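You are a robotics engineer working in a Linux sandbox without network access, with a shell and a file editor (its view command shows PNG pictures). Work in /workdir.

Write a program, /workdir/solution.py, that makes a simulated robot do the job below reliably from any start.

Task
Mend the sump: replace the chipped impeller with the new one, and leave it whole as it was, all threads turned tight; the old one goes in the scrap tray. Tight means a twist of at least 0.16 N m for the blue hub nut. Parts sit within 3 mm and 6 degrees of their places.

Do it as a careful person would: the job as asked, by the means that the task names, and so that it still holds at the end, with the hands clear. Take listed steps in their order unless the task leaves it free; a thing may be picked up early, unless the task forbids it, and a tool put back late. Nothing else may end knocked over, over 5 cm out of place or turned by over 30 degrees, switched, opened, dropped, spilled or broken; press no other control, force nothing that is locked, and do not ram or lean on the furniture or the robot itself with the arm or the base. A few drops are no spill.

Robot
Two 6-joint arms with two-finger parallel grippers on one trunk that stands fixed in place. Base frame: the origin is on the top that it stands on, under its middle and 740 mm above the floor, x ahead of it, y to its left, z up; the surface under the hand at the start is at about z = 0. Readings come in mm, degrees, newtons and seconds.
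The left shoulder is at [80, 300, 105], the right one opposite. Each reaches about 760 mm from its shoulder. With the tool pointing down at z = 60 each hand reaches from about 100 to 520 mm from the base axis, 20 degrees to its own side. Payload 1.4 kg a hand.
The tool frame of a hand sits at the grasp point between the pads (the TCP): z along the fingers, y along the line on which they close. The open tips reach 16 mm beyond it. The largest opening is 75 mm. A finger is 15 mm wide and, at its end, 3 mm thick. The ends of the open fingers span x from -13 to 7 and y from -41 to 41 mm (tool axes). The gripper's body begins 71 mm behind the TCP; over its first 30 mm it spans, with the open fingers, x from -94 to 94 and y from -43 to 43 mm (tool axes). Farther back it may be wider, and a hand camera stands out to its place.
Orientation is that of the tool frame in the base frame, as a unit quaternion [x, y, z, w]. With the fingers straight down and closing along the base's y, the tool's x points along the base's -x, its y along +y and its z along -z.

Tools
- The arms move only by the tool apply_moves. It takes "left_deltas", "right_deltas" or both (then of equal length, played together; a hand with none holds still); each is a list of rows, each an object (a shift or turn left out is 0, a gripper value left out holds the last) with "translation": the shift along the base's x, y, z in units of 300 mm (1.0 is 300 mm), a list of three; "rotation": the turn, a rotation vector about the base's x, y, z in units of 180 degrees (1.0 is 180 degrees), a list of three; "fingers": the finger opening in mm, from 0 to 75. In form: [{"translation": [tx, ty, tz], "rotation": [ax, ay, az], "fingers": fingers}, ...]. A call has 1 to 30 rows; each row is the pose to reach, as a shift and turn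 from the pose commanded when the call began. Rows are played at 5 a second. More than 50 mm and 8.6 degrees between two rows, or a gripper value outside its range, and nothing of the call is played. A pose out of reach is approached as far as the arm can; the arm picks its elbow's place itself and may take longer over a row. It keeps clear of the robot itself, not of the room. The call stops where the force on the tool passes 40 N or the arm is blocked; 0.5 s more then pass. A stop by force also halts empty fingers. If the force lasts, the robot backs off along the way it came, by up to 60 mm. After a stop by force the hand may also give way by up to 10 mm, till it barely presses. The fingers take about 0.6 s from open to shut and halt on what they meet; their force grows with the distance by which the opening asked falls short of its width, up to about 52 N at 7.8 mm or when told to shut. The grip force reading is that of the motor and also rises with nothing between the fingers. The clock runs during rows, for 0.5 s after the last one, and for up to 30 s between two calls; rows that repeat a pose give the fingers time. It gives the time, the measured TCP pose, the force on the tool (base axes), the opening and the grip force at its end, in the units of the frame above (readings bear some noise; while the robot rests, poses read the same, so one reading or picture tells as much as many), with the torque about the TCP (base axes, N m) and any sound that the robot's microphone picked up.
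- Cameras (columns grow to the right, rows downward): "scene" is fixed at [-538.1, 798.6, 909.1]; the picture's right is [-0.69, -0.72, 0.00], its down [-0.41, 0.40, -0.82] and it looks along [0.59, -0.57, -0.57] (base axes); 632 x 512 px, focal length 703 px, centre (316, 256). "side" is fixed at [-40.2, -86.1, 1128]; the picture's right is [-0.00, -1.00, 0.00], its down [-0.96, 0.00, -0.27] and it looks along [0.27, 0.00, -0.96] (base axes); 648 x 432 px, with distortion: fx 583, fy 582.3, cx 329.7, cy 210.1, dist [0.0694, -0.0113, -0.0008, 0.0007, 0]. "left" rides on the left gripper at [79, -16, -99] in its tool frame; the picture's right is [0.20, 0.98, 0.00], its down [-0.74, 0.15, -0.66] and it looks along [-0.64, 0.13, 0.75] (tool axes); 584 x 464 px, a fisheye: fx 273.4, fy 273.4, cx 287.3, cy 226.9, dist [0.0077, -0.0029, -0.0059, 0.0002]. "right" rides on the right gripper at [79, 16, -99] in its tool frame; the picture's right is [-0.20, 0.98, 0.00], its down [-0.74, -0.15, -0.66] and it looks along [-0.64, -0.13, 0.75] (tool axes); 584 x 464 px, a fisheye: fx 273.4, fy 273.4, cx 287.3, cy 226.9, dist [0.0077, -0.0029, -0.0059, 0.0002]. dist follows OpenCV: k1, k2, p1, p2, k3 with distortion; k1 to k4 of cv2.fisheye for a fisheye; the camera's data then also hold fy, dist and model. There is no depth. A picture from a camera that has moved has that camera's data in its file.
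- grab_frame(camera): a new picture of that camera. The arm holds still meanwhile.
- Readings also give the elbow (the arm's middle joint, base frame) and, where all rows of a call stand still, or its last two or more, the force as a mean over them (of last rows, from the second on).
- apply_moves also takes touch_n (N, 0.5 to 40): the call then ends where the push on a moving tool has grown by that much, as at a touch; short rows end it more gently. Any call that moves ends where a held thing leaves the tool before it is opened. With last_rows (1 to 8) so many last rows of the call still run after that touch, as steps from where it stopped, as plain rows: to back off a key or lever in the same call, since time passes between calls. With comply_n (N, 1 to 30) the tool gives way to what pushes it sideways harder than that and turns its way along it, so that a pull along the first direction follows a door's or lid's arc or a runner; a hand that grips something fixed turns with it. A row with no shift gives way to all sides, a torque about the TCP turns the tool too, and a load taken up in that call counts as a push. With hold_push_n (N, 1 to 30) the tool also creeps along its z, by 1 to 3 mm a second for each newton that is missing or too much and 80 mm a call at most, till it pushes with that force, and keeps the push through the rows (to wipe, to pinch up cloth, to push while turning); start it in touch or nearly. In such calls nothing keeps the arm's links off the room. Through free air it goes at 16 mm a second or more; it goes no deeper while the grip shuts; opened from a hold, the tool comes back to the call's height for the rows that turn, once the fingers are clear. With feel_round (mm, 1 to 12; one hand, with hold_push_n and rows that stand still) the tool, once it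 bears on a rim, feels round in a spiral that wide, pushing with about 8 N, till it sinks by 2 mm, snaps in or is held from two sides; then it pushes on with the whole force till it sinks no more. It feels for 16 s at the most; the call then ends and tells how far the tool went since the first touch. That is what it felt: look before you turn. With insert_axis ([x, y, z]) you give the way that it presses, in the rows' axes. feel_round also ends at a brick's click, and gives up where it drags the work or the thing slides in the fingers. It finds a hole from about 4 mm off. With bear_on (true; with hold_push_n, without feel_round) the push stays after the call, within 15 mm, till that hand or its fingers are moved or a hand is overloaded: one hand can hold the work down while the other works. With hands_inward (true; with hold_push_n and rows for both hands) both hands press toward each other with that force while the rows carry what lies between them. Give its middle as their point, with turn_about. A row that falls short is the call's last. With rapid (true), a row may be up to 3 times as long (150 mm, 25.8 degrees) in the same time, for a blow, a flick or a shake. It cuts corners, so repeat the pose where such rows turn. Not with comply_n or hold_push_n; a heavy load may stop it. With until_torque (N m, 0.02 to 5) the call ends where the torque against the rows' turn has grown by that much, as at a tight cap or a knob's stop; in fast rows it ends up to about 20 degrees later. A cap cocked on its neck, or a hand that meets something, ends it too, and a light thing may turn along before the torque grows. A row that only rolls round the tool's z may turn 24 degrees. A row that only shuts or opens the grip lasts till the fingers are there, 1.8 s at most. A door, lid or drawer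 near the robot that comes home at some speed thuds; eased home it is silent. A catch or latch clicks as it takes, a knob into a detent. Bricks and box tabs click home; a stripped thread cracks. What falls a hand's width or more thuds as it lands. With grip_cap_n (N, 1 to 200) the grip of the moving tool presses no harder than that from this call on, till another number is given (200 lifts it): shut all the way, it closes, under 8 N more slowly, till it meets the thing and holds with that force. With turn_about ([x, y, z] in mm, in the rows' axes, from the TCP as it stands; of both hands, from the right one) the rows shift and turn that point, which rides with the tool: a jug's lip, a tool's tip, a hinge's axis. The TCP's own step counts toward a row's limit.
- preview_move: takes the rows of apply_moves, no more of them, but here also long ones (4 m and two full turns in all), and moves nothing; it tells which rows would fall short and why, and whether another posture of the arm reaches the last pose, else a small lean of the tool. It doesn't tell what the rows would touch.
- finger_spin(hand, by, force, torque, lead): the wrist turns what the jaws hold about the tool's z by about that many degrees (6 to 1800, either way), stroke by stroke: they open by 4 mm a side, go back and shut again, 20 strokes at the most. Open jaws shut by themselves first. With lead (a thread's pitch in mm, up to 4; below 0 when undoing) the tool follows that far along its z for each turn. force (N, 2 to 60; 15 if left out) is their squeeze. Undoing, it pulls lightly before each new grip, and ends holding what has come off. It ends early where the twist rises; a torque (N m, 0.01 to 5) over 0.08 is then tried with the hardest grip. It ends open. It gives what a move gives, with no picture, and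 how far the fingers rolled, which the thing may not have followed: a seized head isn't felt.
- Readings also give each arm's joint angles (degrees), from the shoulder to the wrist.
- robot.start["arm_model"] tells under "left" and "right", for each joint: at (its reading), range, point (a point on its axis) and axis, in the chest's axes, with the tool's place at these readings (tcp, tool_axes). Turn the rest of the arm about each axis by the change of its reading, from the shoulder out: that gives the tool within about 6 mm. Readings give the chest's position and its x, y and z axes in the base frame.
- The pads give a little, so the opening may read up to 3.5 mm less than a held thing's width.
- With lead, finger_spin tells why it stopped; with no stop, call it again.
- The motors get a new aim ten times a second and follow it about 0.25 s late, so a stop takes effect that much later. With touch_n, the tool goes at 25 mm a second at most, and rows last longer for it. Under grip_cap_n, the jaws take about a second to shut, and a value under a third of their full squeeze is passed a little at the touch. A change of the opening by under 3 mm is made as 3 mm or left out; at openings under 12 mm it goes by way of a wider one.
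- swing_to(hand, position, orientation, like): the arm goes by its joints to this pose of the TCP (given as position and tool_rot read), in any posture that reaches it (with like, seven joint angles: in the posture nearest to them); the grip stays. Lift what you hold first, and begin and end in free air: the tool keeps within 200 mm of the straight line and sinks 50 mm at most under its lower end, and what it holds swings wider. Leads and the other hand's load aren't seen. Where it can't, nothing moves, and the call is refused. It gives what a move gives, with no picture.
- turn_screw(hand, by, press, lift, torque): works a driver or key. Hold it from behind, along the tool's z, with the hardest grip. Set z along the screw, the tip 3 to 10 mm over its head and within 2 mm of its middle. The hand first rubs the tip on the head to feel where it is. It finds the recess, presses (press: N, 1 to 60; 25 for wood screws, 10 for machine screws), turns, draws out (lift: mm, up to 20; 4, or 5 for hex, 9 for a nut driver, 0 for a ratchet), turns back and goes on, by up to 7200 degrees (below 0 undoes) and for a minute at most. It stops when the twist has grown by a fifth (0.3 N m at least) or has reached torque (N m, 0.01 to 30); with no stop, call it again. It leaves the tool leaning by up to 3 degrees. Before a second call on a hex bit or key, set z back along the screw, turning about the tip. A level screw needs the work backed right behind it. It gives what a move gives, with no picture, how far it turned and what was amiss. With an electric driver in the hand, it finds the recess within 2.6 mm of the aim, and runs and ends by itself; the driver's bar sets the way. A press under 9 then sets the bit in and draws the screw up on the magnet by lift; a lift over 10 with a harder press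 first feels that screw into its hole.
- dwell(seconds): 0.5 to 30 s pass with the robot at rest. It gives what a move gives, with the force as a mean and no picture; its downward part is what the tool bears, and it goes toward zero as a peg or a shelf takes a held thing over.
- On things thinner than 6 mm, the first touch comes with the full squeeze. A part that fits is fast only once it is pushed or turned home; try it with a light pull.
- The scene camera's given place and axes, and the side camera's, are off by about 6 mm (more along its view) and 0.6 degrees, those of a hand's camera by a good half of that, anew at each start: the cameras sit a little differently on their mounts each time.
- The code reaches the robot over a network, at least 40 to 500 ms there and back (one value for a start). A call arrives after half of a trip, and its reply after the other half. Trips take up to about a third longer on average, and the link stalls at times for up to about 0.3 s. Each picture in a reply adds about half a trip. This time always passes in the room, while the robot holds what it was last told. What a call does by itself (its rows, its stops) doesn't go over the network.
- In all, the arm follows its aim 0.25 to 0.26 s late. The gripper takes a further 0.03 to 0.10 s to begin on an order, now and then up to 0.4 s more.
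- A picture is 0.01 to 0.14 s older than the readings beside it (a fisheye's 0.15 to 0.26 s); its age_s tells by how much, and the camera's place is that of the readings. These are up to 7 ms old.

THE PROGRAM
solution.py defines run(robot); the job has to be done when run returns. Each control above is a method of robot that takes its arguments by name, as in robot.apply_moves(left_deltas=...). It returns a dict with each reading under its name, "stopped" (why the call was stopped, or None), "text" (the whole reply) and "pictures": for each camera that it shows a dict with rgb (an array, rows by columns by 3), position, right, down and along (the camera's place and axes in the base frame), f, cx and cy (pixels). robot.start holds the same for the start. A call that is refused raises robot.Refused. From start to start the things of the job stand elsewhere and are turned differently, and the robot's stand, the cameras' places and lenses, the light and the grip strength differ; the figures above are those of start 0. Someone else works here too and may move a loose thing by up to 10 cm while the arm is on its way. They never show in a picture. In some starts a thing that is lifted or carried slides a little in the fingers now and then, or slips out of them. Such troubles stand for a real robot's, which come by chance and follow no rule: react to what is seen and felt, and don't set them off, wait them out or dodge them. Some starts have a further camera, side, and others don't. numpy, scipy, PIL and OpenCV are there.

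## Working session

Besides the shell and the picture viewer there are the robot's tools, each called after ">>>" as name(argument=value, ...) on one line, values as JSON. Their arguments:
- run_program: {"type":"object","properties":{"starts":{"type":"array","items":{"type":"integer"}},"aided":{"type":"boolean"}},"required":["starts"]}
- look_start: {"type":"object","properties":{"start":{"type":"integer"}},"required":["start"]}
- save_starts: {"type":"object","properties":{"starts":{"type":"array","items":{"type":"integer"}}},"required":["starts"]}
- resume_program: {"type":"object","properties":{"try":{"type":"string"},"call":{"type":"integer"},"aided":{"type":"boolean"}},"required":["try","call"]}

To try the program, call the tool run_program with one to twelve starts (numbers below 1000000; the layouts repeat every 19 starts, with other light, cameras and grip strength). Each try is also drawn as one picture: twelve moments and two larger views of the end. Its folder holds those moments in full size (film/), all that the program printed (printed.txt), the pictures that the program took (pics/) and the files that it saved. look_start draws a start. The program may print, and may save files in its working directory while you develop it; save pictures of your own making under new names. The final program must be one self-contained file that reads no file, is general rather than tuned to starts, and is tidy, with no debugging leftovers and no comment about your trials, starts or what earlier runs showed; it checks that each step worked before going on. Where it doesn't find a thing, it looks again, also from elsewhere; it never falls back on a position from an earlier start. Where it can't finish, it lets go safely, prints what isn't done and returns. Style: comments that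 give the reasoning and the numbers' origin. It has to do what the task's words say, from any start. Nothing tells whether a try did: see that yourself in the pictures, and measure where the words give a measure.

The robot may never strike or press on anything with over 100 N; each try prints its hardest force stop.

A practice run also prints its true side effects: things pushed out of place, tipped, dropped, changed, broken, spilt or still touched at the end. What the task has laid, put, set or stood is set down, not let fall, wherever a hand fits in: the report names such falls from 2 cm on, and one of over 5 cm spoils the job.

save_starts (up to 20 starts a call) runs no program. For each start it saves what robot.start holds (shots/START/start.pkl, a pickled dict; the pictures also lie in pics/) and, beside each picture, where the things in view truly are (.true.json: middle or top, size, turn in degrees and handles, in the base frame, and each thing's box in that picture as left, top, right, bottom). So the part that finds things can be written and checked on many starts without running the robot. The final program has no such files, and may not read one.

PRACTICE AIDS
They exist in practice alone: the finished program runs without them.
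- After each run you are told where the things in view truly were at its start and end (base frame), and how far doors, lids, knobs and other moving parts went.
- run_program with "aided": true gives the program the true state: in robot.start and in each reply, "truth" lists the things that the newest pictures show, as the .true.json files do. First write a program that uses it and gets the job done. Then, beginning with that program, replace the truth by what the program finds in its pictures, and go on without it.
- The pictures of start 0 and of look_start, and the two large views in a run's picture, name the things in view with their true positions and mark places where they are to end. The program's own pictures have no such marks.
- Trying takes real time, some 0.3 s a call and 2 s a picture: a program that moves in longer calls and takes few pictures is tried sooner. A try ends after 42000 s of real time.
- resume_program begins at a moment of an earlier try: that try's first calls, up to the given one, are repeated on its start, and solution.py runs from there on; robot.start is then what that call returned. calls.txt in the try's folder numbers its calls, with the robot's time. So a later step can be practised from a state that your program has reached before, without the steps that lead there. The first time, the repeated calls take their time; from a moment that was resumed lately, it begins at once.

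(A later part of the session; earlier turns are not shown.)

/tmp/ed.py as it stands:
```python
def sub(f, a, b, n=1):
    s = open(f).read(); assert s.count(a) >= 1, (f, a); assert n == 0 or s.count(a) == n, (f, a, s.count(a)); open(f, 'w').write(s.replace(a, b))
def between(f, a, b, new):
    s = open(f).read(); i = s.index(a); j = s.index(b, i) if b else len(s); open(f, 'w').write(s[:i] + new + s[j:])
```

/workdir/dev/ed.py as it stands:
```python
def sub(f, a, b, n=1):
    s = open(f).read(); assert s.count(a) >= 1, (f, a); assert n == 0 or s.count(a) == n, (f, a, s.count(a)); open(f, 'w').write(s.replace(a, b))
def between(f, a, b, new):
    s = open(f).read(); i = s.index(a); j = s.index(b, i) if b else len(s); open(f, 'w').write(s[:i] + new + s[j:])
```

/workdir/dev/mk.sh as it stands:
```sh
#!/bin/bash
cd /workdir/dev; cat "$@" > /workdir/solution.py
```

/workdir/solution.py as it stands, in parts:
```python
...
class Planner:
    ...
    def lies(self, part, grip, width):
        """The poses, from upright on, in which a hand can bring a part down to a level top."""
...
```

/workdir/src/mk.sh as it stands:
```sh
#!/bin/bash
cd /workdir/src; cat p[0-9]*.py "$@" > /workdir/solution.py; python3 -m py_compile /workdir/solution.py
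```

```bash
cd /workdir/src; cat p1_geometry.py p5_hand.py
```

```text
"""Mend the sump: swap the chipped impeller for the new one and close the sump again.

The nut, the spray arm and the filter screen come off in turn and are set down on bare table, the
impellers are swapped, and the three parts go back.

The arms' readings are some millimetres and degrees off, while the parts fit within a millimetre.
The sump, though, is bolted down square to the robot and its shape is known, so it serves as the
calibration target: every picture that shows it tells where that hand truly is. Hence all places
are given in the sump's frame: the base's axes, with the origin on the table under the sump's post.
Lengths are in mm, angles in degrees, forces in N, and poses are 4 x 4 matrices.
"""
import contextlib
import functools
import heapq
import itertools
from collections import namedtuple

import cv2
import numpy as np
from scipy.ndimage import minimum_filter1d
from scipy.spatial import ConvexHull
from scipy.spatial.transform import Rotation


class GiveUp(Exception):
    """The job cannot be finished; the text says why."""


class Mishap(Exception):
    """A step went wrong in a way that another try may mend."""


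# ---------------------------------------------------------------------------------------------
# Geometry
# ---------------------------------------------------------------------------------------------

def spin(x=0.0, y=0.0, z=0.0):
    """The rotation matrix of a rotation vector."""
    return cv2.Rodrigues(np.radians([x, y, z]))[0]


def frame(place=(0, 0, 0), axes=np.eye(3)):
    pose = np.eye(4)
    pose[:3, :3], pose[:3, 3] = axes, place
    return pose


def inverse(pose):
    return frame(-pose[:3, 3] @ pose[:3, :3], pose[:3, :3].T)


def placed(pose, points):
    return points @ pose[:3, :3].T + pose[:3, 3]


def raised(pose, height):
    return frame((0, 0, height)) @ pose


def step(old, new):
    """The shift and the rotation vector, as six numbers, that lead from one pose to another."""
    turn = Rotation.from_matrix(new[:3, :3] @ old[:3, :3].T).as_rotvec()
    return np.r_[new[:3, 3] - old[:3, 3], np.degrees(turn)]


def stepped(pose, by, pivot=None):
    """The pose after such a step; it turns about the pivot, else about its own origin."""
    pivot = pose[:3, 3] if pivot is None else pivot
    turn = spin(*by[3:])
    return frame(pivot + by[:3] - turn @ pivot, turn) @ pose


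def wrapped(angle):
    return (angle + 180) % 360 - 180


def yaw_of(pose):
    """The turn about the vertical, read off the y axis, which a hand's tilt leaves level."""
    return np.degrees(np.arctan2(-pose[0, 1], pose[1, 1]))


def slant_of(pose):
    """How far a part's axis is from upright."""
    return np.degrees(np.arccos(np.clip(pose[2, 2], -1, 1)))


def upright(place, yaw=0.0):
    return frame(place, spin(z=yaw))


def turned(pose, angle):
    """The pose after a turn about its own z axis."""
    return pose @ upright((0, 0, 0), angle)


def pointing(place, yaw, tilt=0.0):
    """A tool pose with the fingers down, tilted about their closing line away from the camera."""
    return frame(place, spin(z=yaw) @ spin(y=180 - tilt))


def heading(angles):
    """Level unit vectors."""
    angles = np.radians(angles)
    return np.stack([np.cos(angles), np.sin(angles), 0 * angles], -1)


def bearing_of(vector):
    return np.degrees(np.arctan2(vector[1], vector[0]))


def lattice(*ranges):
    return np.stack(np.meshgrid(*ranges, indexing='ij'), -1).reshape(-1, len(ranges))


class Chain:
    """The kinematics of one arm in the base frame, from the model that the robot gives."""

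    MOVING = [0, 1, 3, 4, 5, 6]  # the third of the seven joints is a dummy

    def __init__(self, start, name):
        model = start['arm_model'][name]
        chest = frame(start['chest position'], np.array(start['chest axes']).T)
        self.home = np.array(model['at'])[self.MOVING]
        self.limits = np.array(model['range'])[self.MOVING]
        self.points = placed(chest, np.array(model['point'])[self.MOVING])
        self.axes = np.array(model['axis'])[self.MOVING] @ chest[:3, :3].T
        self.axes /= np.linalg.norm(self.axes, axis=1, keepdims=True)
        u, _, v = np.linalg.svd(np.array(model['tool_axes']).T)
        self.tool = chest @ frame(model['tcp'], u @ v)

    def forward(self, joints):
        """The tool's pose, and its step for each degree of each joint."""
        turn, shift, axes, points = np.eye(3), np.zeros(3), [], []
        for axis, point, angle in zip(self.axes, self.points, joints - self.home):
            axes.append(turn @ axis)
            points.append(turn @ point + shift)
            turn = turn @ spin(*(axis * angle))
            shift = points[-1] - turn @ point
        pose = frame(shift, turn) @ self.tool
        sweep = np.radians(np.cross(axes, pose[:3, 3] - np.array(points)))
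        return pose, np.hstack([sweep, axes]).T

    def backward(self, pose):
        """The joint angles for a pose with the elbow up, or None if there are none."""
        bearing = bearing_of(pose[:3, 3] - self.points[0])
        joints = self.home.copy()
        joints[0] = bearing * self.axes[0, 2]
        joints[5] = wrapped(yaw_of(pose) - bearing) * np.sign(self.axes[5, 2])
        scale = np.repeat([1, 4], 3)  # a degree counts as much as 4 mm
        for _ in range(25):
            here, slope = self.forward(joints)
            error, slope = step(here, pose) * scale, slope * scale[:, None]
            if np.abs(error).max() < 0.02:
                return joints
            change = np.linalg.solve(slope.T @ slope + 0.01 * np.eye(6), slope.T @ error)
            joints = joints + change * min(1, 25 / np.abs(change).max())
        return None


# ---------------------------------------------------------------------------------------------
# A hand: its calibration and its moves
# ---------------------------------------------------------------------------------------------

GRIP = 45  # firm enough that a part does not pivot between the pads when it meets the post
GAP = 14  # by so much the fingers open wider than a hub
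COLUMN_RADIUS = 65  # of the robot's mast and of the arms' feet
MOST_LAG = 1.4  # degrees that a command may lead a joint: thrice its friction, or about 7 N
JOINT_STIFFNESS = np.radians([80, 80, 80, 10, 10, 10])  # N m for each degree


class Hand:
    def __init__(self, bench, name):
        self.bench, self.name = bench, name
        self.side = 1 if name == 'left' else -1
        self.chain = Chain(bench.robot.start, name)
        self.offsets = np.zeros(6)  # the true joint angles less the readings
        self.origin = np.array([280.0, 0, 0])  # the sump in the base frame: ahead, till it is seen
        self.sightings = []
        self.aim = self.joints  # the joint angles last commanded
        self.lag = np.zeros(6)  # by how much the soft joints trail the command in free air
        self.held, self.in_hand = None, None  # a part, and its pose in the tool's frame
        self.width = 0  # of that part between the pads
        self.wood = None
        self.mount = camera_mount(name)
        self.find_mount(View(bench.robot.start['pictures'][name]))

    # Readings

    def reading(self, key):
        return np.array(self.bench.reply[f'{self.name}_{key}'], float)

    @property
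    def joints(self):
        return self.reading('joint angles')[Chain.MOVING]

    @property
    def opening(self):
        return float(self.reading('grip_width'))

    @property
    def pose(self):
        return frame(-self.origin) @ self.chain.forward(self.joints + self.offsets)[0]

    @property
    def foot(self):
        return self.chain.points[0] * (1, 1, 0) - self.origin

    def polar(self, place):
        """The bearing and the distance of a place from the arm's foot."""
        return bearing_of(place - self.foot), np.hypot(*(place - self.foot)[:2])

    # Seeing

    def find_mount(self, view):
        """The camera sits some millimetres off its place; the fingers in its picture tell how."""
        edges, eye = finger_edges(self.opening), self.mount[:3, 3]
        match = Match(view, self.mount, lambda _: [(edges, [])], np.eye(4), view.blind)
        match.seek(lattice(*[np.arange(-8, 8.1)] * 3), eye, 2.5)
        if match.fit([3, 3, 3, 0.25, 0.25, 0.25], eye, (4, 3, 2, 2)).share > 0.6:
            self.mount = inverse(match.pose) @ self.mount

    def look(self):
        """Takes a picture, and from it the pose of the held part and the hand's own."""
        self.bench.call('dwell', seconds=0.5)  # a picture is up to a quarter of a second old
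        view = View(self.bench.robot.grab_frame(camera=self.name)['pictures'][self.name])
        view.mask = view.covered(view.blind, hand_solids(self.opening), inverse(self.mount))
        self.check_hold()
        if self.held:
            if self.in_hand[2, 2] < -0.8:  # its top faces the hand
                self.see_held(view)
            view.mask = view.covered(view.mask, self.held.solids,
                                     inverse(self.mount) @ self.in_hand)
        view.sighted = self.see_sump(view)
        view.eye = self.pose @ self.mount
        if self.wood is not None:
            view.compare_with(self.wood)
        return view

    def see_held(self, view):
        """The pads centre a round hub and square it; it may still slide along them, or spin."""
        part = self.held
        spread = [3, 0.5, 3, 0.3, 3 if part.wide else 0.7, 0.01 if part.round else 3]
        height = self.held_pose[2, 3]
        post = post_solids(height + 5) if on_sump(self.held_pose) and height < POST_TOP else []
        mask = view.covered(view.mask, post, inverse(self.pose @ self.mount))
        matches = []
        pitches = (0, -4, 4, -8, 8, -12, 12, -16, 16) if part.wide else (0,)
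        for turn, pitch in itertools.product((0,) if part.round else (0, -5, 5, -10, 10), pitches):
            guess = stepped(turned(self.in_hand, turn), np.r_[0, 0, 0, 0, pitch, 0], PADS)
            match = Match(view, self.mount, part.shape, guess, mask)
            match.seek(lattice(np.arange(-9, 9.1), [0], np.arange(-7, 9.1), [0], [-1.3, 0, 1.3],
                               [0] if part.round else [-2, -1, 0, 1, 2]), PADS, 2)
            matches.append(match.fit(spread, PADS))
        best = max(matches, key=lambda match: match.count * match.share)
        if best.share > 0.5:
            self.in_hand = best.pose
            if part is self.bench.screen:
                spun = screen_spin(view, inverse(self.mount) @ best.pose, mask)
                self.in_hand = turned(best.pose, spun)

    def see_sump(self, view):
        self.calibrate()
        tool = self.pose
        match = Match(view, tool @ self.mount, self.bench.shape, np.eye(4), view.mask)
        if len(self.sightings) < 3:
            # Uncalibrated, the hand may be 6 degrees off, and the sump's place is open at first.
            rim = np.array([0, 0, RIM_TOP])
            for reach, pace in ([] if self.sightings else [(204, 6)]) + [(45, 3), (12, 2)]:
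                ways = np.arange(-reach, reach + 1, pace)
                heights = [-10, 0, 10] if pace < 6 else [0]
                match.seek(lattice(ways, ways, heights), rim, 1 + pace / 2)
                if pace < 6:
                    match.seek(lattice([0], [0], [0], *[np.arange(-6, 6.1, 1.5)] * 3),
                               placed(match.pose, rim), 3)
            match.fit([15] * 3 + [3] * 3, tool[:3, 3], (10, 7, 5, 3, 2, 2))
        else:
            match.fit([3] * 3 + [0.5] * 3, tool[:3, 3], (7, 5, 3, 2, 2))
        if match.share < 0.55 or match.count < (25 if len(self.sightings) >= 3 else 80):
            return False
        doubt = np.linalg.inv(match.weight + np.diag([1e-3] * 3 + [1e-2] * 3))
        self.sightings.append((self.joints, inverse(match.pose) @ tool, doubt))
        self.calibrate()
        return True

    def calibrate(self):
        """Fits the joints' offsets and the sump's place to the sightings.

        Fixed offsets leave errors that grow with the change of posture, so a sighting counts
        for less the more its posture differs from the present one.
        """
        prior = np.diag(1 / np.square([1.5] * 6 + [300, 300, 3]))
        for _ in range(4 if self.sightings else 0):
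            normal, pull = prior.copy(), -prior @ np.r_[self.offsets, 0, 0, self.origin[2]]
            for joints, seen, doubt in self.sightings:
                pose, slope = self.chain.forward(joints + self.offsets)
                error = step(frame(-self.origin) @ pose, seen)
                slope = np.hstack([slope, -np.eye(6, 3)])
                apart = np.linalg.norm((joints - self.joints) * [1, 1, 1, 1, 1, 0.5])
                noise = np.repeat([0.15 + 0.03 * apart, 0.04 + 0.005 * apart], 3)
                weight = np.linalg.inv(doubt + np.diag(noise ** 2))
                normal += slope.T @ weight @ slope
                pull += slope.T @ weight @ error
            change = np.linalg.solve(normal, pull)
            self.offsets, self.origin = self.offsets + change[:6], self.origin + change[6:]

    # Reach

    def joints_for(self, pose, margin=3):
        """The readings at which the hand has a pose; None if a joint would be near its end."""
        joints = self.chain.backward(frame(self.origin) @ pose)
        if joints is None:
            return None
        joints = joints - self.offsets
        low, high = self.chain.limits.T
        return joints if np.all((joints > low + margin) & (joints < high - margin)) else None

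    def leaning(self, pose):
        """The pose, leaning outward as little as it must: the wrist cannot point down up high."""
        across = heading(self.polar(pose[:3, 3])[0] - 90)
        for lean in range(0, 40, 2):
            leaned = stepped(pose, np.r_[0, 0, 0, across * lean])
            if self.joints_for(leaned, 2) is not None:
                return leaned
        return None

    def from_robot(self, points):
        """How far points are from the mast and the arms' feet. The robot guards only its hands."""
        foot = self.chain.points[0, :2]
        columns = np.array([foot, (0, 0), foot * (1, -1)]) - self.origin[:2]
        return np.linalg.norm(points[:, None, :2] - columns, axis=-1).min(1) - COLUMN_RADIUS

    def allows(self, route, *poses):
        """Whether the robot finds a route, and then these poses, clear of its own body."""
        if route is None:
            return False
        poses = route[::-3][::-1] + [self.leaning(pose) for pose in poses]
        if any(pose is None for pose in poses):
            return False
        rows = self.rows([self.aim_at(pose) for pose in poses[-30:]])
        reply = self.bench.robot.preview_move(**{f'{self.name}_deltas': rows})
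        return 'fall short' not in reply['text']

    # Moving

    def rows(self, aims):
        start = self.chain.forward(self.aim)[0]
        steps = [step(start, self.chain.forward(aim)[0]) for aim in aims]
        return [{'translation': list(by[:3] / 300), 'rotation': list(by[3:] / 180)} for by in steps]

    def play(self, aims, pace=35, fingers=None, **options):
        """Commands the joints through these angles, by at most pace mm and 7.5 degrees a row."""
        fine = [self.aim]
        low, high = self.chain.limits.T
        for aim in np.clip(aims, low + 0.3, high - 0.3):
            by = step(*(self.chain.forward(joints)[0] for joints in (fine[-1], aim)))
            count = 1 + int(max(np.linalg.norm(by[:3]) / pace, np.linalg.norm(by[3:]) / 7.5))
            fine += list(np.linspace(fine[-1], aim, count + 1)[1:])
        for first in range(1, len(fine), 30):
            chunk = fine[first:first + 30]
            rows = self.rows(chunk)
            if fingers is not None:
                rows = [dict(row, fingers=fingers) for row in rows]
            reply = self.bench.call('apply_moves', **{f'{self.name}_deltas': rows}, **options)
            stopped, short = reply['stopped'], 'out of reach' in reply['text']
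            # After a stop or at the end of its reach the robot aims at where it is.
            self.aim = self.joints if stopped or short else chunk[-1]
            self.check_hold()
            if stopped and 'torque' in stopped and 'until_torque' in options:
                return False
            if stopped or short and np.abs(chunk[-1] - self.aim).max() > 2 * MOST_LAG:
                raise Mishap(f'the {self.name} hand was stopped')
        return True

    def aim_at(self, pose):
        joints = None if pose is None else self.joints_for(pose, 0.5)
        if joints is None:
            raise Mishap(f'a place is beyond the {self.name} hand')
        return joints

    def follow(self, poses, **options):
        return self.play([self.aim_at(pose) + self.lag for pose in poses], **options)

    def slide(self, goal, pace=15, **options):
        """Moves in a straight line."""
        start = self.pose
        by = step(start, goal)
        shares = np.linspace(0, 1, 2 + int(np.linalg.norm(by[:3]) / pace))[1:]
        self.follow([self.leaning(stepped(start, by * share)) for share in shares], **options)

    def settle(self, goal, tolerance):
        """Nudges the hand in free air till it is level with the goal within the tolerance."""
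        goal = self.leaning(goal)
        wanted = self.aim_at(goal)
        for _ in range(8):
            error = step(self.pose, goal)
            if np.hypot(*error[:2]) < tolerance and abs(error[2]) < 1.5:
                self.lag = np.clip(self.aim - self.joints, -MOST_LAG / 2, MOST_LAG / 2)
                return
            lead = self.aim - wanted + 0.7 * (wanted - self.joints)
            self.play([wanted + np.clip(lead, -MOST_LAG, MOST_LAG)])

    def route(self, start, goal, part=None, in_hand=None):
        """Poses that lead round the arm's foot from start to goal, over whatever is in the way."""
        (bearing, out), (end_bearing, end_out) = self.polar(start[:3, 3]), self.polar(goal[:3, 3])
        swing = end_bearing - bearing
        roll, end_roll = wrapped(yaw_of(start) - bearing), wrapped(yaw_of(goal) - end_bearing)
        turn = swing + end_roll - roll
        # What is left of the turn is the change of tilt, taken in the tool's own axes.
        tilting = Rotation.from_matrix((spin(z=turn) @ start[:3, :3]).T @ goal[:3, :3]).as_rotvec()
        length = np.hypot(np.radians(swing) * max(out, end_out), end_out - out)
        points = hand_points(self.opening)
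        carried = placed(in_hand, np.vstack([part.underside, part.corners])) if part else points[:1]
        points = np.vstack([points, carried])
        # What has been pushed close to the robot may still be taken away from there.
        nearest = min(self.from_robot(placed(start, carried)).min() - 8, 0)

        def at(share, height):
            place = self.foot + heading(bearing + swing * share) * (out + (end_out - out) * share)
            axes = spin(z=turn * share) @ start[:3, :3] @ spin(*np.degrees(tilting) * share)
            return self.leaning(frame((*place[:2], height), axes))

        def clear(pose):
            where = placed(pose, points)
            return where[:, 2].min() > CLUTTER_TOP and self.bench.room(where, [part]).min() > 8

        shares = np.linspace(0, 1, 2 + int(max(length / 22, abs(turn) / 7)))
        heights = []
        for share in shares:
            height = start[2, 3] + (goal[2, 3] - start[2, 3]) * share
            while (pose := at(share, height)) is not None and not clear(pose):
                height += 6
            if pose is None or self.from_robot(placed(pose, carried)).min() < nearest:
                return None
            heights.append(height)
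        # The arm cuts corners, so it climbs two steps early and sinks two steps late.
        return [at(share, max(heights[max(k - 2, 0):k + 3])) for k, share in enumerate(shares)]

    def travel(self, goal, fingers=None):
        poses = self.route(self.pose, goal, self.held, self.in_hand)
        if poses is None:
            raise Mishap(f'the {self.name} hand finds no clear way')
        self.lag = np.zeros(6)  # it is mostly friction, and so holds only nearby
        self.follow(poses + [self.leaning(goal)], fingers=fingers)

    def press(self, start, force):
        """Pushes up or down on what is held fast, from the command start at which it rested.

        The joints are springs. Each is wound up by its share of the force, so that the wrist
        puts no bending on the part, as a command that is merely shifted would.
        """
        lever = np.degrees(self.chain.forward(self.joints)[1][2]) / 1000
        self.play([start + force * lever / JOINT_STIFFNESS], pace=6)

    def relax(self):
        """Takes the command back to where the hand is, so that it stays put when it lets go."""
        self.play([self.joints + self.lag])

    def lower(self, goal):
        """Sinks to about the goal till something stops it, and tells how far above it that was.

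        Friction drowns a light touch in the force reading; the hand's falling behind shows it.
        """
        for depth in (5, 9, 13):
            self.slide(raised(goal, -depth), pace=8)
            height = step(goal, self.pose)[2]
            if height + depth > 3.5:
                break
        return height

    def feel_in(self, goal):
        """Rubs the held part on what it stands on, in a spiral, till it drops over it.

        The command lies 7 mm deeper, for a push of about 3 N. Friction keeps the part up to 5 mm
        inside the commanded circle.
        """
        start = self.pose
        middle = frame((*goal[:2, 3], start[2, 3] - 7), goal[:3, :3])
        spiral = np.linspace(1, 9, 224)[:, None] * heading(45 * np.arange(224))
        for asides in np.split(spiral, 16):
            self.follow([self.leaning(frame(aside) @ middle) for aside in asides])
            if step(start, self.pose)[2] < -3:
                return True
        return False

    def comes_up(self):
        """Pulls upward with some 4 N, and tells whether the held part follows."""
        self.relax()
        start, rest = self.pose, self.aim
        self.follow([self.leaning(raised(start, 11))])
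        if step(start, self.pose)[2] > 5:
            return True
        self.play([rest])
        return False

    # Gripping

    def set_fingers(self, opening, force=GRIP):
        self.play([self.aim] * 2, fingers=opening, grip_cap_n=force)

    def take(self, part, force=GRIP, pinch=None):
        self.width, grip = (pinch.width, pinch.grip) if pinch else (part.hub, part.grip(0))
        self.set_fingers(0, force)
        if abs(self.opening - self.width) > (4 if pinch else 2.5):
            self.set_fingers(self.width + GAP)
            raise Mishap(f'the fingers missed the {part.name}')
        in_hand = inverse(self.pose) @ part.pose
        in_hand[1, 3] -= placed(in_hand @ inverse(grip), PADS)[1]  # the pads have centred it
        self.held, self.in_hand, part.state = part, in_hand, 'held'

    def let_go(self, state):
        part, pose = self.held, self.held_pose
        part.pose, part.state, self.held = upright(pose[:3, 3], yaw_of(pose)), state, None
        self.set_fingers(self.width + GAP)

    def check_hold(self):
        """Fingers that have lost their part run shut, or onto the post."""
        part, told = self.held, self.bench.reply['text']
        if part and (self.opening < 0.7 * self.width or 'left the tool' in told):
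            self.let_go('lost')
            raise Mishap(f'the {part.name} slipped out of the {self.name} hand')

    def carrying(self, pose):
        """The tool's pose at which the held part has this pose."""
        return pose @ inverse(self.in_hand)

    @property
    def held_pose(self):
        return self.pose @ self.in_hand
```

```bash
cd /workdir/src; cat p6_plan.py
```

```text
# ---------------------------------------------------------------------------------------------
# Planning: which hand takes a part how, and where the parts wait
# ---------------------------------------------------------------------------------------------

STROKE = 120  # the nut's turn between two grips: half of what the wrist can roll
TILTS = range(-9, 28, 3)  # beyond these the fingertips would scrape what lies under a hub
MARGIN = 5  # by so much a hand strays from its course
TRIES = 100  # a search ends when the robot has refused so many ways
Carry = namedtuple('Carry', 'hand grip goal')  # grip: the part's pose in the tool's frame
Pinch = namedtuple('Pinch', 'hand grip width')


def about(pose, margin):
    """The poses that a hand may take as it goes down to a pose."""
    asides = margin * heading(np.arange(0, 360, 90))
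    return [frame(aside) @ raised(pose, -margin) for aside in [np.zeros(3), *asides]]


def way_out(tool):
    """The poses by which a hand leaves what it has set down: aslant, a finger may be under it."""
    backed = [tool @ frame((0, 0, -35))] if slant_of(tool) < 150 else []
    return backed + [raised([tool, *backed][-1], 65)]


class Planner:
    def __init__(self, bench, hands):
        self.bench, self.hands = bench, hands
        self.berths = {}  # where the parts of the stack are to wait

    def lift_from(self, part, pose):
        """How far a part has to rise straight before it may move sideways."""
        foot = min(pose[2, 3], placed(pose, part.solids[0])[:, 2].min())  # of its hub
        if not on_sump(pose):
            return max(30 - foot, 0)
        return max((STUD_TOP if part in self.bench.stack else RIM_TOP) + 6 - foot, 0)

    def turns(self, hand, part, pose, grip):
        """The turns about a part's axis at which the hand can hold it so, each with its cost."""
        bench = self.bench
        # Whatever sits over a part is off while that part is handled.
        gone = bench.parts[:min(bench.parts.index(part), 3)]
        gone = [other for other in gone if other.state == 'seated'] + [part]
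        gone += [bench.tray] if bench.tray.distance(pose[:3, 3], bench.tray.pose) < 0 else []
        screwed = part is bench.nut and on_sump(pose) and pose[2, 3] > POST_TOP - 3
        points, lift = hand_points(part.hub + GAP), self.lift_from(part, pose)
        found = {}
        for turn in range(0, 360, 15 if part.round else 180):
            tool = turned(pose, turn) @ inverse(grip)
            roll = wrapped(yaw_of(tool) - hand.polar(tool[:3, 3])[0] - screwed * STROKE / 2)
            room = bench.room(placed(tool, points), gone).min() if abs(roll) < 110 else 0
            stroke = [turned(pose, turn - back) @ inverse(grip)
                      for back in (np.linspace(0, STROKE, 5) if screwed else [0])]
            if room > 2 and all(hand.joints_for(raised(tool, height)) is not None
                                for height in (lift, 0) for tool in stroke):
                found[turn] = abs(roll) / 30 + max(10 - room, 0)
                # The camera sits along the tool's x; from beyond the post it cannot see the shaft.
                found[turn] += 8 * max(tool[1, 0], 0) * (part is bench.new and on_sump(pose))
        return found

    def offers(self, hand, goals):
        """The goals within a hand's range, dearer the farther they are from its best reach."""
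        return [(cost + abs(out - 300) / 40, goal) for cost, goal in goals
                if 120 < (out := hand.polar(goal[:3, 3])[1]) < 540]

    def hover(self, part, grip):
        """The tool's pose from which a part is seen and then taken."""
        tool = part.pose @ inverse(grip)
        return raised(tool, 165 - tool[2, 3] if part.aboard else 65)

    def ways(self, part, goals, takes):
        """Ways to take a part to the goals as far as reach and room go, roughly the best first."""
        offers = [(cost + 0.6 * abs(tilt), goal, tilt, hand) for hand in self.hands
                  for cost, goal in self.offers(hand, goals) for tilt in TILTS]
        offers = (offer for offer in sorted(offers, key=lambda offer: offer[0])
                  if takes(offer[3], offer[2]))
        found, count = [], itertools.count()
        for cost, goal, tilt, hand in itertools.islice(offers, 1000 if part.round else 10000):
            while found and found[0][0] < cost + 3:
                yield heapq.heappop(found)[2:]
            # The screen and the spray arm are to end turned as they were.
            strict = goal is part.seat and part.wide
            for last, put in self.turns(hand, part, goal, part.grip(tilt)).items():
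                for first, take in takes(hand, tilt).items():
                    total = cost + take + put + strict * abs(wrapped(last - first)) / 3
                    heapq.heappush(found, (total, next(count), hand, tilt, first, goal, last))
        yield from (way[2:] for way in sorted(found))

    def carry(self, part, goals, margin=MARGIN):
        """The best way to take a part to one of the goals, given as (cost, pose); or None."""
        @functools.cache
        def takes(hand, tilt):
            return self.turns(hand, part, part.pose, part.grip(tilt))

        approaches, refused = {}, set()
        for hand, tilt, first, goal, last in self.ways(part, goals, takes):
            way = Carry(hand, turned(part.grip(tilt), -first), turned(goal, last - first))
            take, put = (hand, tilt, first), (hand, tilt, id(goal), last)
            if take not in approaches:
                approaches[take] = hand.route(hand.pose, self.hover(part, way.grip))
                if not hand.allows(approaches[take], *about(part.pose @ inverse(way.grip), margin)):
                    del takes(hand, tilt)[first]
            if first in takes(hand, tilt) and put not in refused:
                if self.leads(part, part.pose, way, approaches[take], margin):
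                    return way
                refused.add(put)
            if len(refused) == TRIES:
                break
        return None

    def leads(self, part, start, way, approach=(), margin=MARGIN):
        """Whether the hand, after its approach, gets from a part's pose start to the way's goal."""
        tops = [raised(pose, self.lift_from(part, pose)) @ inverse(way.grip)
                for pose in (start, way.goal)]
        route = way.hand.route(*tops, part, way.grip)
        return way.hand.allows(route and [*approach, *route],
                               *about(way.goal @ inverse(way.grip), margin))

    def grips(self, part):
        """All the ways for the pads to meet a part: their width apart and the part's pose."""
        sides = [spin(z=turn) for turn in range(0, 360, 15 if part.round else 180)]
        faces = [spin(x=-90), spin(x=90)]
        # A hold: the width, the place between the pads, the closing lines, how far they stop short.
        holds = [(part.hub, (0, 0, part.grip_height), sides, (0, 4))]
        if part in (self.bench.old, self.bench.new):  # by the rim; friction bears a skew of 30
            for skew in 0, -12, 12, -24, 24:
                lines = [side @ spin(x=skew) for side in sides]
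                holds.append((46.5 * np.cos(np.radians(skew)), (0, 0, 4), lines, (0, 4)))
        if part is self.bench.arm:  # by its hub's faces, short of the hole, or by a blade
            holds.append((19.3, (0, 0, 10), faces, (14,)))
            for along in -58, 58:
                holds += [(36, (along, 0, 7), sides, (0, 4)), (13.5, (along, 0, 7), faces, (6,))]
        for width, place, lines, shorts in holds:
            for axes, short, tilt in itertools.product(lines, shorts, range(0, 360, 6)):
                hold = frame(place, axes @ spin(y=tilt))
                yield width, frame(PADS + (0, 0, short)) @ inverse(hold)

    def lies(self, part, grip, width):
        """The poses, from upright on, in which a hand can bring a part down to a level top."""
        # A round part turns over about the closing line, the spray arm about its length.
        axis = heading(bearing_of(grip[1]) if part.round else 0)
        points = placed(inverse(grip), hand_points(width))
        # Let go beyond 110 degrees, a part falls on its head. An impeller does so from 75 on,
        # unless it is laid on its rim and its hub.
        impeller = part in (self.bench.old, self.bench.new)
        for slant in [*range(0, 66, 5), 135] if impeller else range(0, 111, 5):
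            for signed in {slant, -slant} if slant < 195 - slant_of(grip) else []:
                lie = frame(axes=spin(*axis * signed))
                foot, gap = (placed(lie, cloud)[:, 2].min() for cloud in (part.corners, points))
                if gap > foot - 6:  # it may fall by 1 cm
                    yield raised(lie, max(-foot, 4 - gap))

    def pinch(self, part):
        """The grip on a fallen part from which it is best set upright; None if there is none."""
        offers, lift = [], self.lift_from(part, part.pose)
        for width, grip in self.grips(part):
            tool = part.pose @ inverse(grip)
            if (lean := 180 - slant_of(tool)) > 60:
                continue
            points = hand_points(width + GAP)
            way_in = placed(tool, np.vstack([points - (0, 0, back) for back in (0, 30, 60)]))
            if way_in[:, 2].min() < 2.5 or part.touches(placed(inverse(grip), points)):
                continue
            room = min(self.bench.room(way_in, [part]).min(), way_in[:, 2].min())
            if room < 2.5 or (lie := next(self.lies(part, grip, width), None)) is None:
                continue
            askew = 20 * abs(grip[1, 2]) if part.round else abs(inverse(grip)[0, 3]) / 10
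            for hand in self.hands:
                bearing, out = hand.polar(tool[:3, 3])
                cost = (slant_of(lie) / 5 + (180 - slant_of(grip)) / 8 + lean / 10
                        + max(8 - room, 0) + askew
                        + abs(wrapped(yaw_of(tool) - bearing)) / 40 + abs(out - 300) / 60)
                offers.append((cost, tool, Pinch(hand, grip, width)))
        offers = ((tool, way) for _, tool, way in sorted(offers, key=lambda offer: offer[0])
                  if all(way.hand.joints_for(raised(tool, up)) is not None for up in (lift, 0)))
        for tool, way in itertools.islice(offers, TRIES):
            hand = way.hand
            if hand.allows(hand.route(hand.pose, tool @ frame((0, 0, -60))), *about(tool, 3),
                           raised(tool, lift)):
                return way
        return None

    def drop_off(self, hand):
        """A pose on the table for the part in a hand, as upright as the hand can lean."""
        part = hand.held
        offers = sorted(self.offers(hand, self.places_for(part)), key=lambda offer: offer[0])
        # The best places lie side by side, so a sample of the others is tried, too.
        places = [place for _, place in offers[:100] + offers[100::1 + len(offers) // 300]]
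        for lie in self.lies(part, hand.in_hand, hand.width):
            grip = hand.in_hand @ inverse(lie)
            ways = (Carry(hand, hand.in_hand, turned(place, turn) @ lie) for place in places
                    for turns in [self.turns(hand, part, place, grip)]
                    for turn in sorted(turns, key=turns.get)[:2])
            for way in itertools.islice(ways, TRIES // 2):
                if (self.leads(part, hand.held_pose, way)
                        and hand.allows([], *way_out(hand.carrying(way.goal)))):
                    return way.goal
        raise GiveUp(f'there is no room on the table for the {part.name}')

    def places_for(self, part):
        """Poses on the bare table with their costs: roomy ones near its goal are best."""
        bench = self.bench
        table = MAP[::5, ::5].reshape(-1, 3)
        # The hand sticks out by 100 mm. What looks like wood behind the robot may be the floor.
        table = table[(self.hands[0].from_robot(table) > 100)
                      & (table[:, 0] + self.hands[0].origin[0] > 40)]
        room = np.min([bench.room(MAP, [other for other in bench.parts if other.aboard])]
                      + [other.distance(MAP, pose) for other, pose in self.berths.items()
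                         if other is not part and other.aboard]
                      + [other.distance(MAP, other.pose) - 40 for other in bench.parts
                         if other.state == 'lost'], 0)
        out = np.hypot(*(table - (bench.tray.pose[:3, 3] if part is bench.old else 0))[:, :2].T)
        # The nut waits till the spray arm is back on, and a push of 10 cm is not to take it under.
        unhandy = out / 60 + (part is bench.nut) * np.maximum(bench.arm.reach + 120 - out, 0) / 15
        places = []
        for yaw in [0] if part.round else range(0, 180, 15):
            spines = table[:, None] + part.spine @ spin(z=yaw).T
            spare = room[cells(spines)].min(1) - part.radius
            costs = np.maximum(30 - spare, 0) / 2 + unhandy
            places += [(cost, upright(place, yaw))
                       for cost, place in zip(costs[spare > 6], table[spare > 6])]
        return places

    def find_berths(self):
        """Gives each part that is still on the post a place to wait; big ones choose first."""
        bench = self.bench
        orders = itertools.permutations((bench.arm, bench.screen, bench.nut))
        for margin, order in itertools.product((MARGIN, 0), orders):
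            self.berths = {}
            for part in order:
                if part.state == 'seated':
                    way = self.carry(part, self.places_for(part), margin)
                    if way is None:
                        break
                    self.berths[part] = way.goal
            else:
                return
        raise GiveUp('there is no room on the table for the parts')
```

```bash
cd /workdir/src; cat > /tmp/e.py <<'EOF'
exec(open('/workdir/dev/ed.py').read())
f='/workdir/src/p1_geometry.py'
sub(f,'''The nut, the spray arm and the filter screen come off in turn and are set down on bare table, the
impellers are swapped, and the three parts go back.
''','''The nut, the spray arm and the filter screen come off in turn and are set down on bare table, the
impellers are swapped, and the three parts go back. Each step is checked by sight or by feel. A part
that has been moved, or has slipped from the fingers, is looked for and taken up as it lies.
''')
EOF
python3 /tmp/e.py; awk 'length>100{print FILENAME": "FNR}' p*.py; ./mk.sh; cd /workdir; python3 -c "import solution; print('ok')"; python3 -m pyflakes solution.py 2>/dev/null; wc -l solution.py; grep -n "open(\|pickle\|truth\|log(" solution.py; tar czf dev/bak/src_050.tgz src; cp solution.py dev/bak/solution_050.py
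```

```text
ok
2150 solution.py
244:        red, green, blue = np.moveaxis(np.log((self.image + 4) / np.float32(wood)), -1, 0)
```

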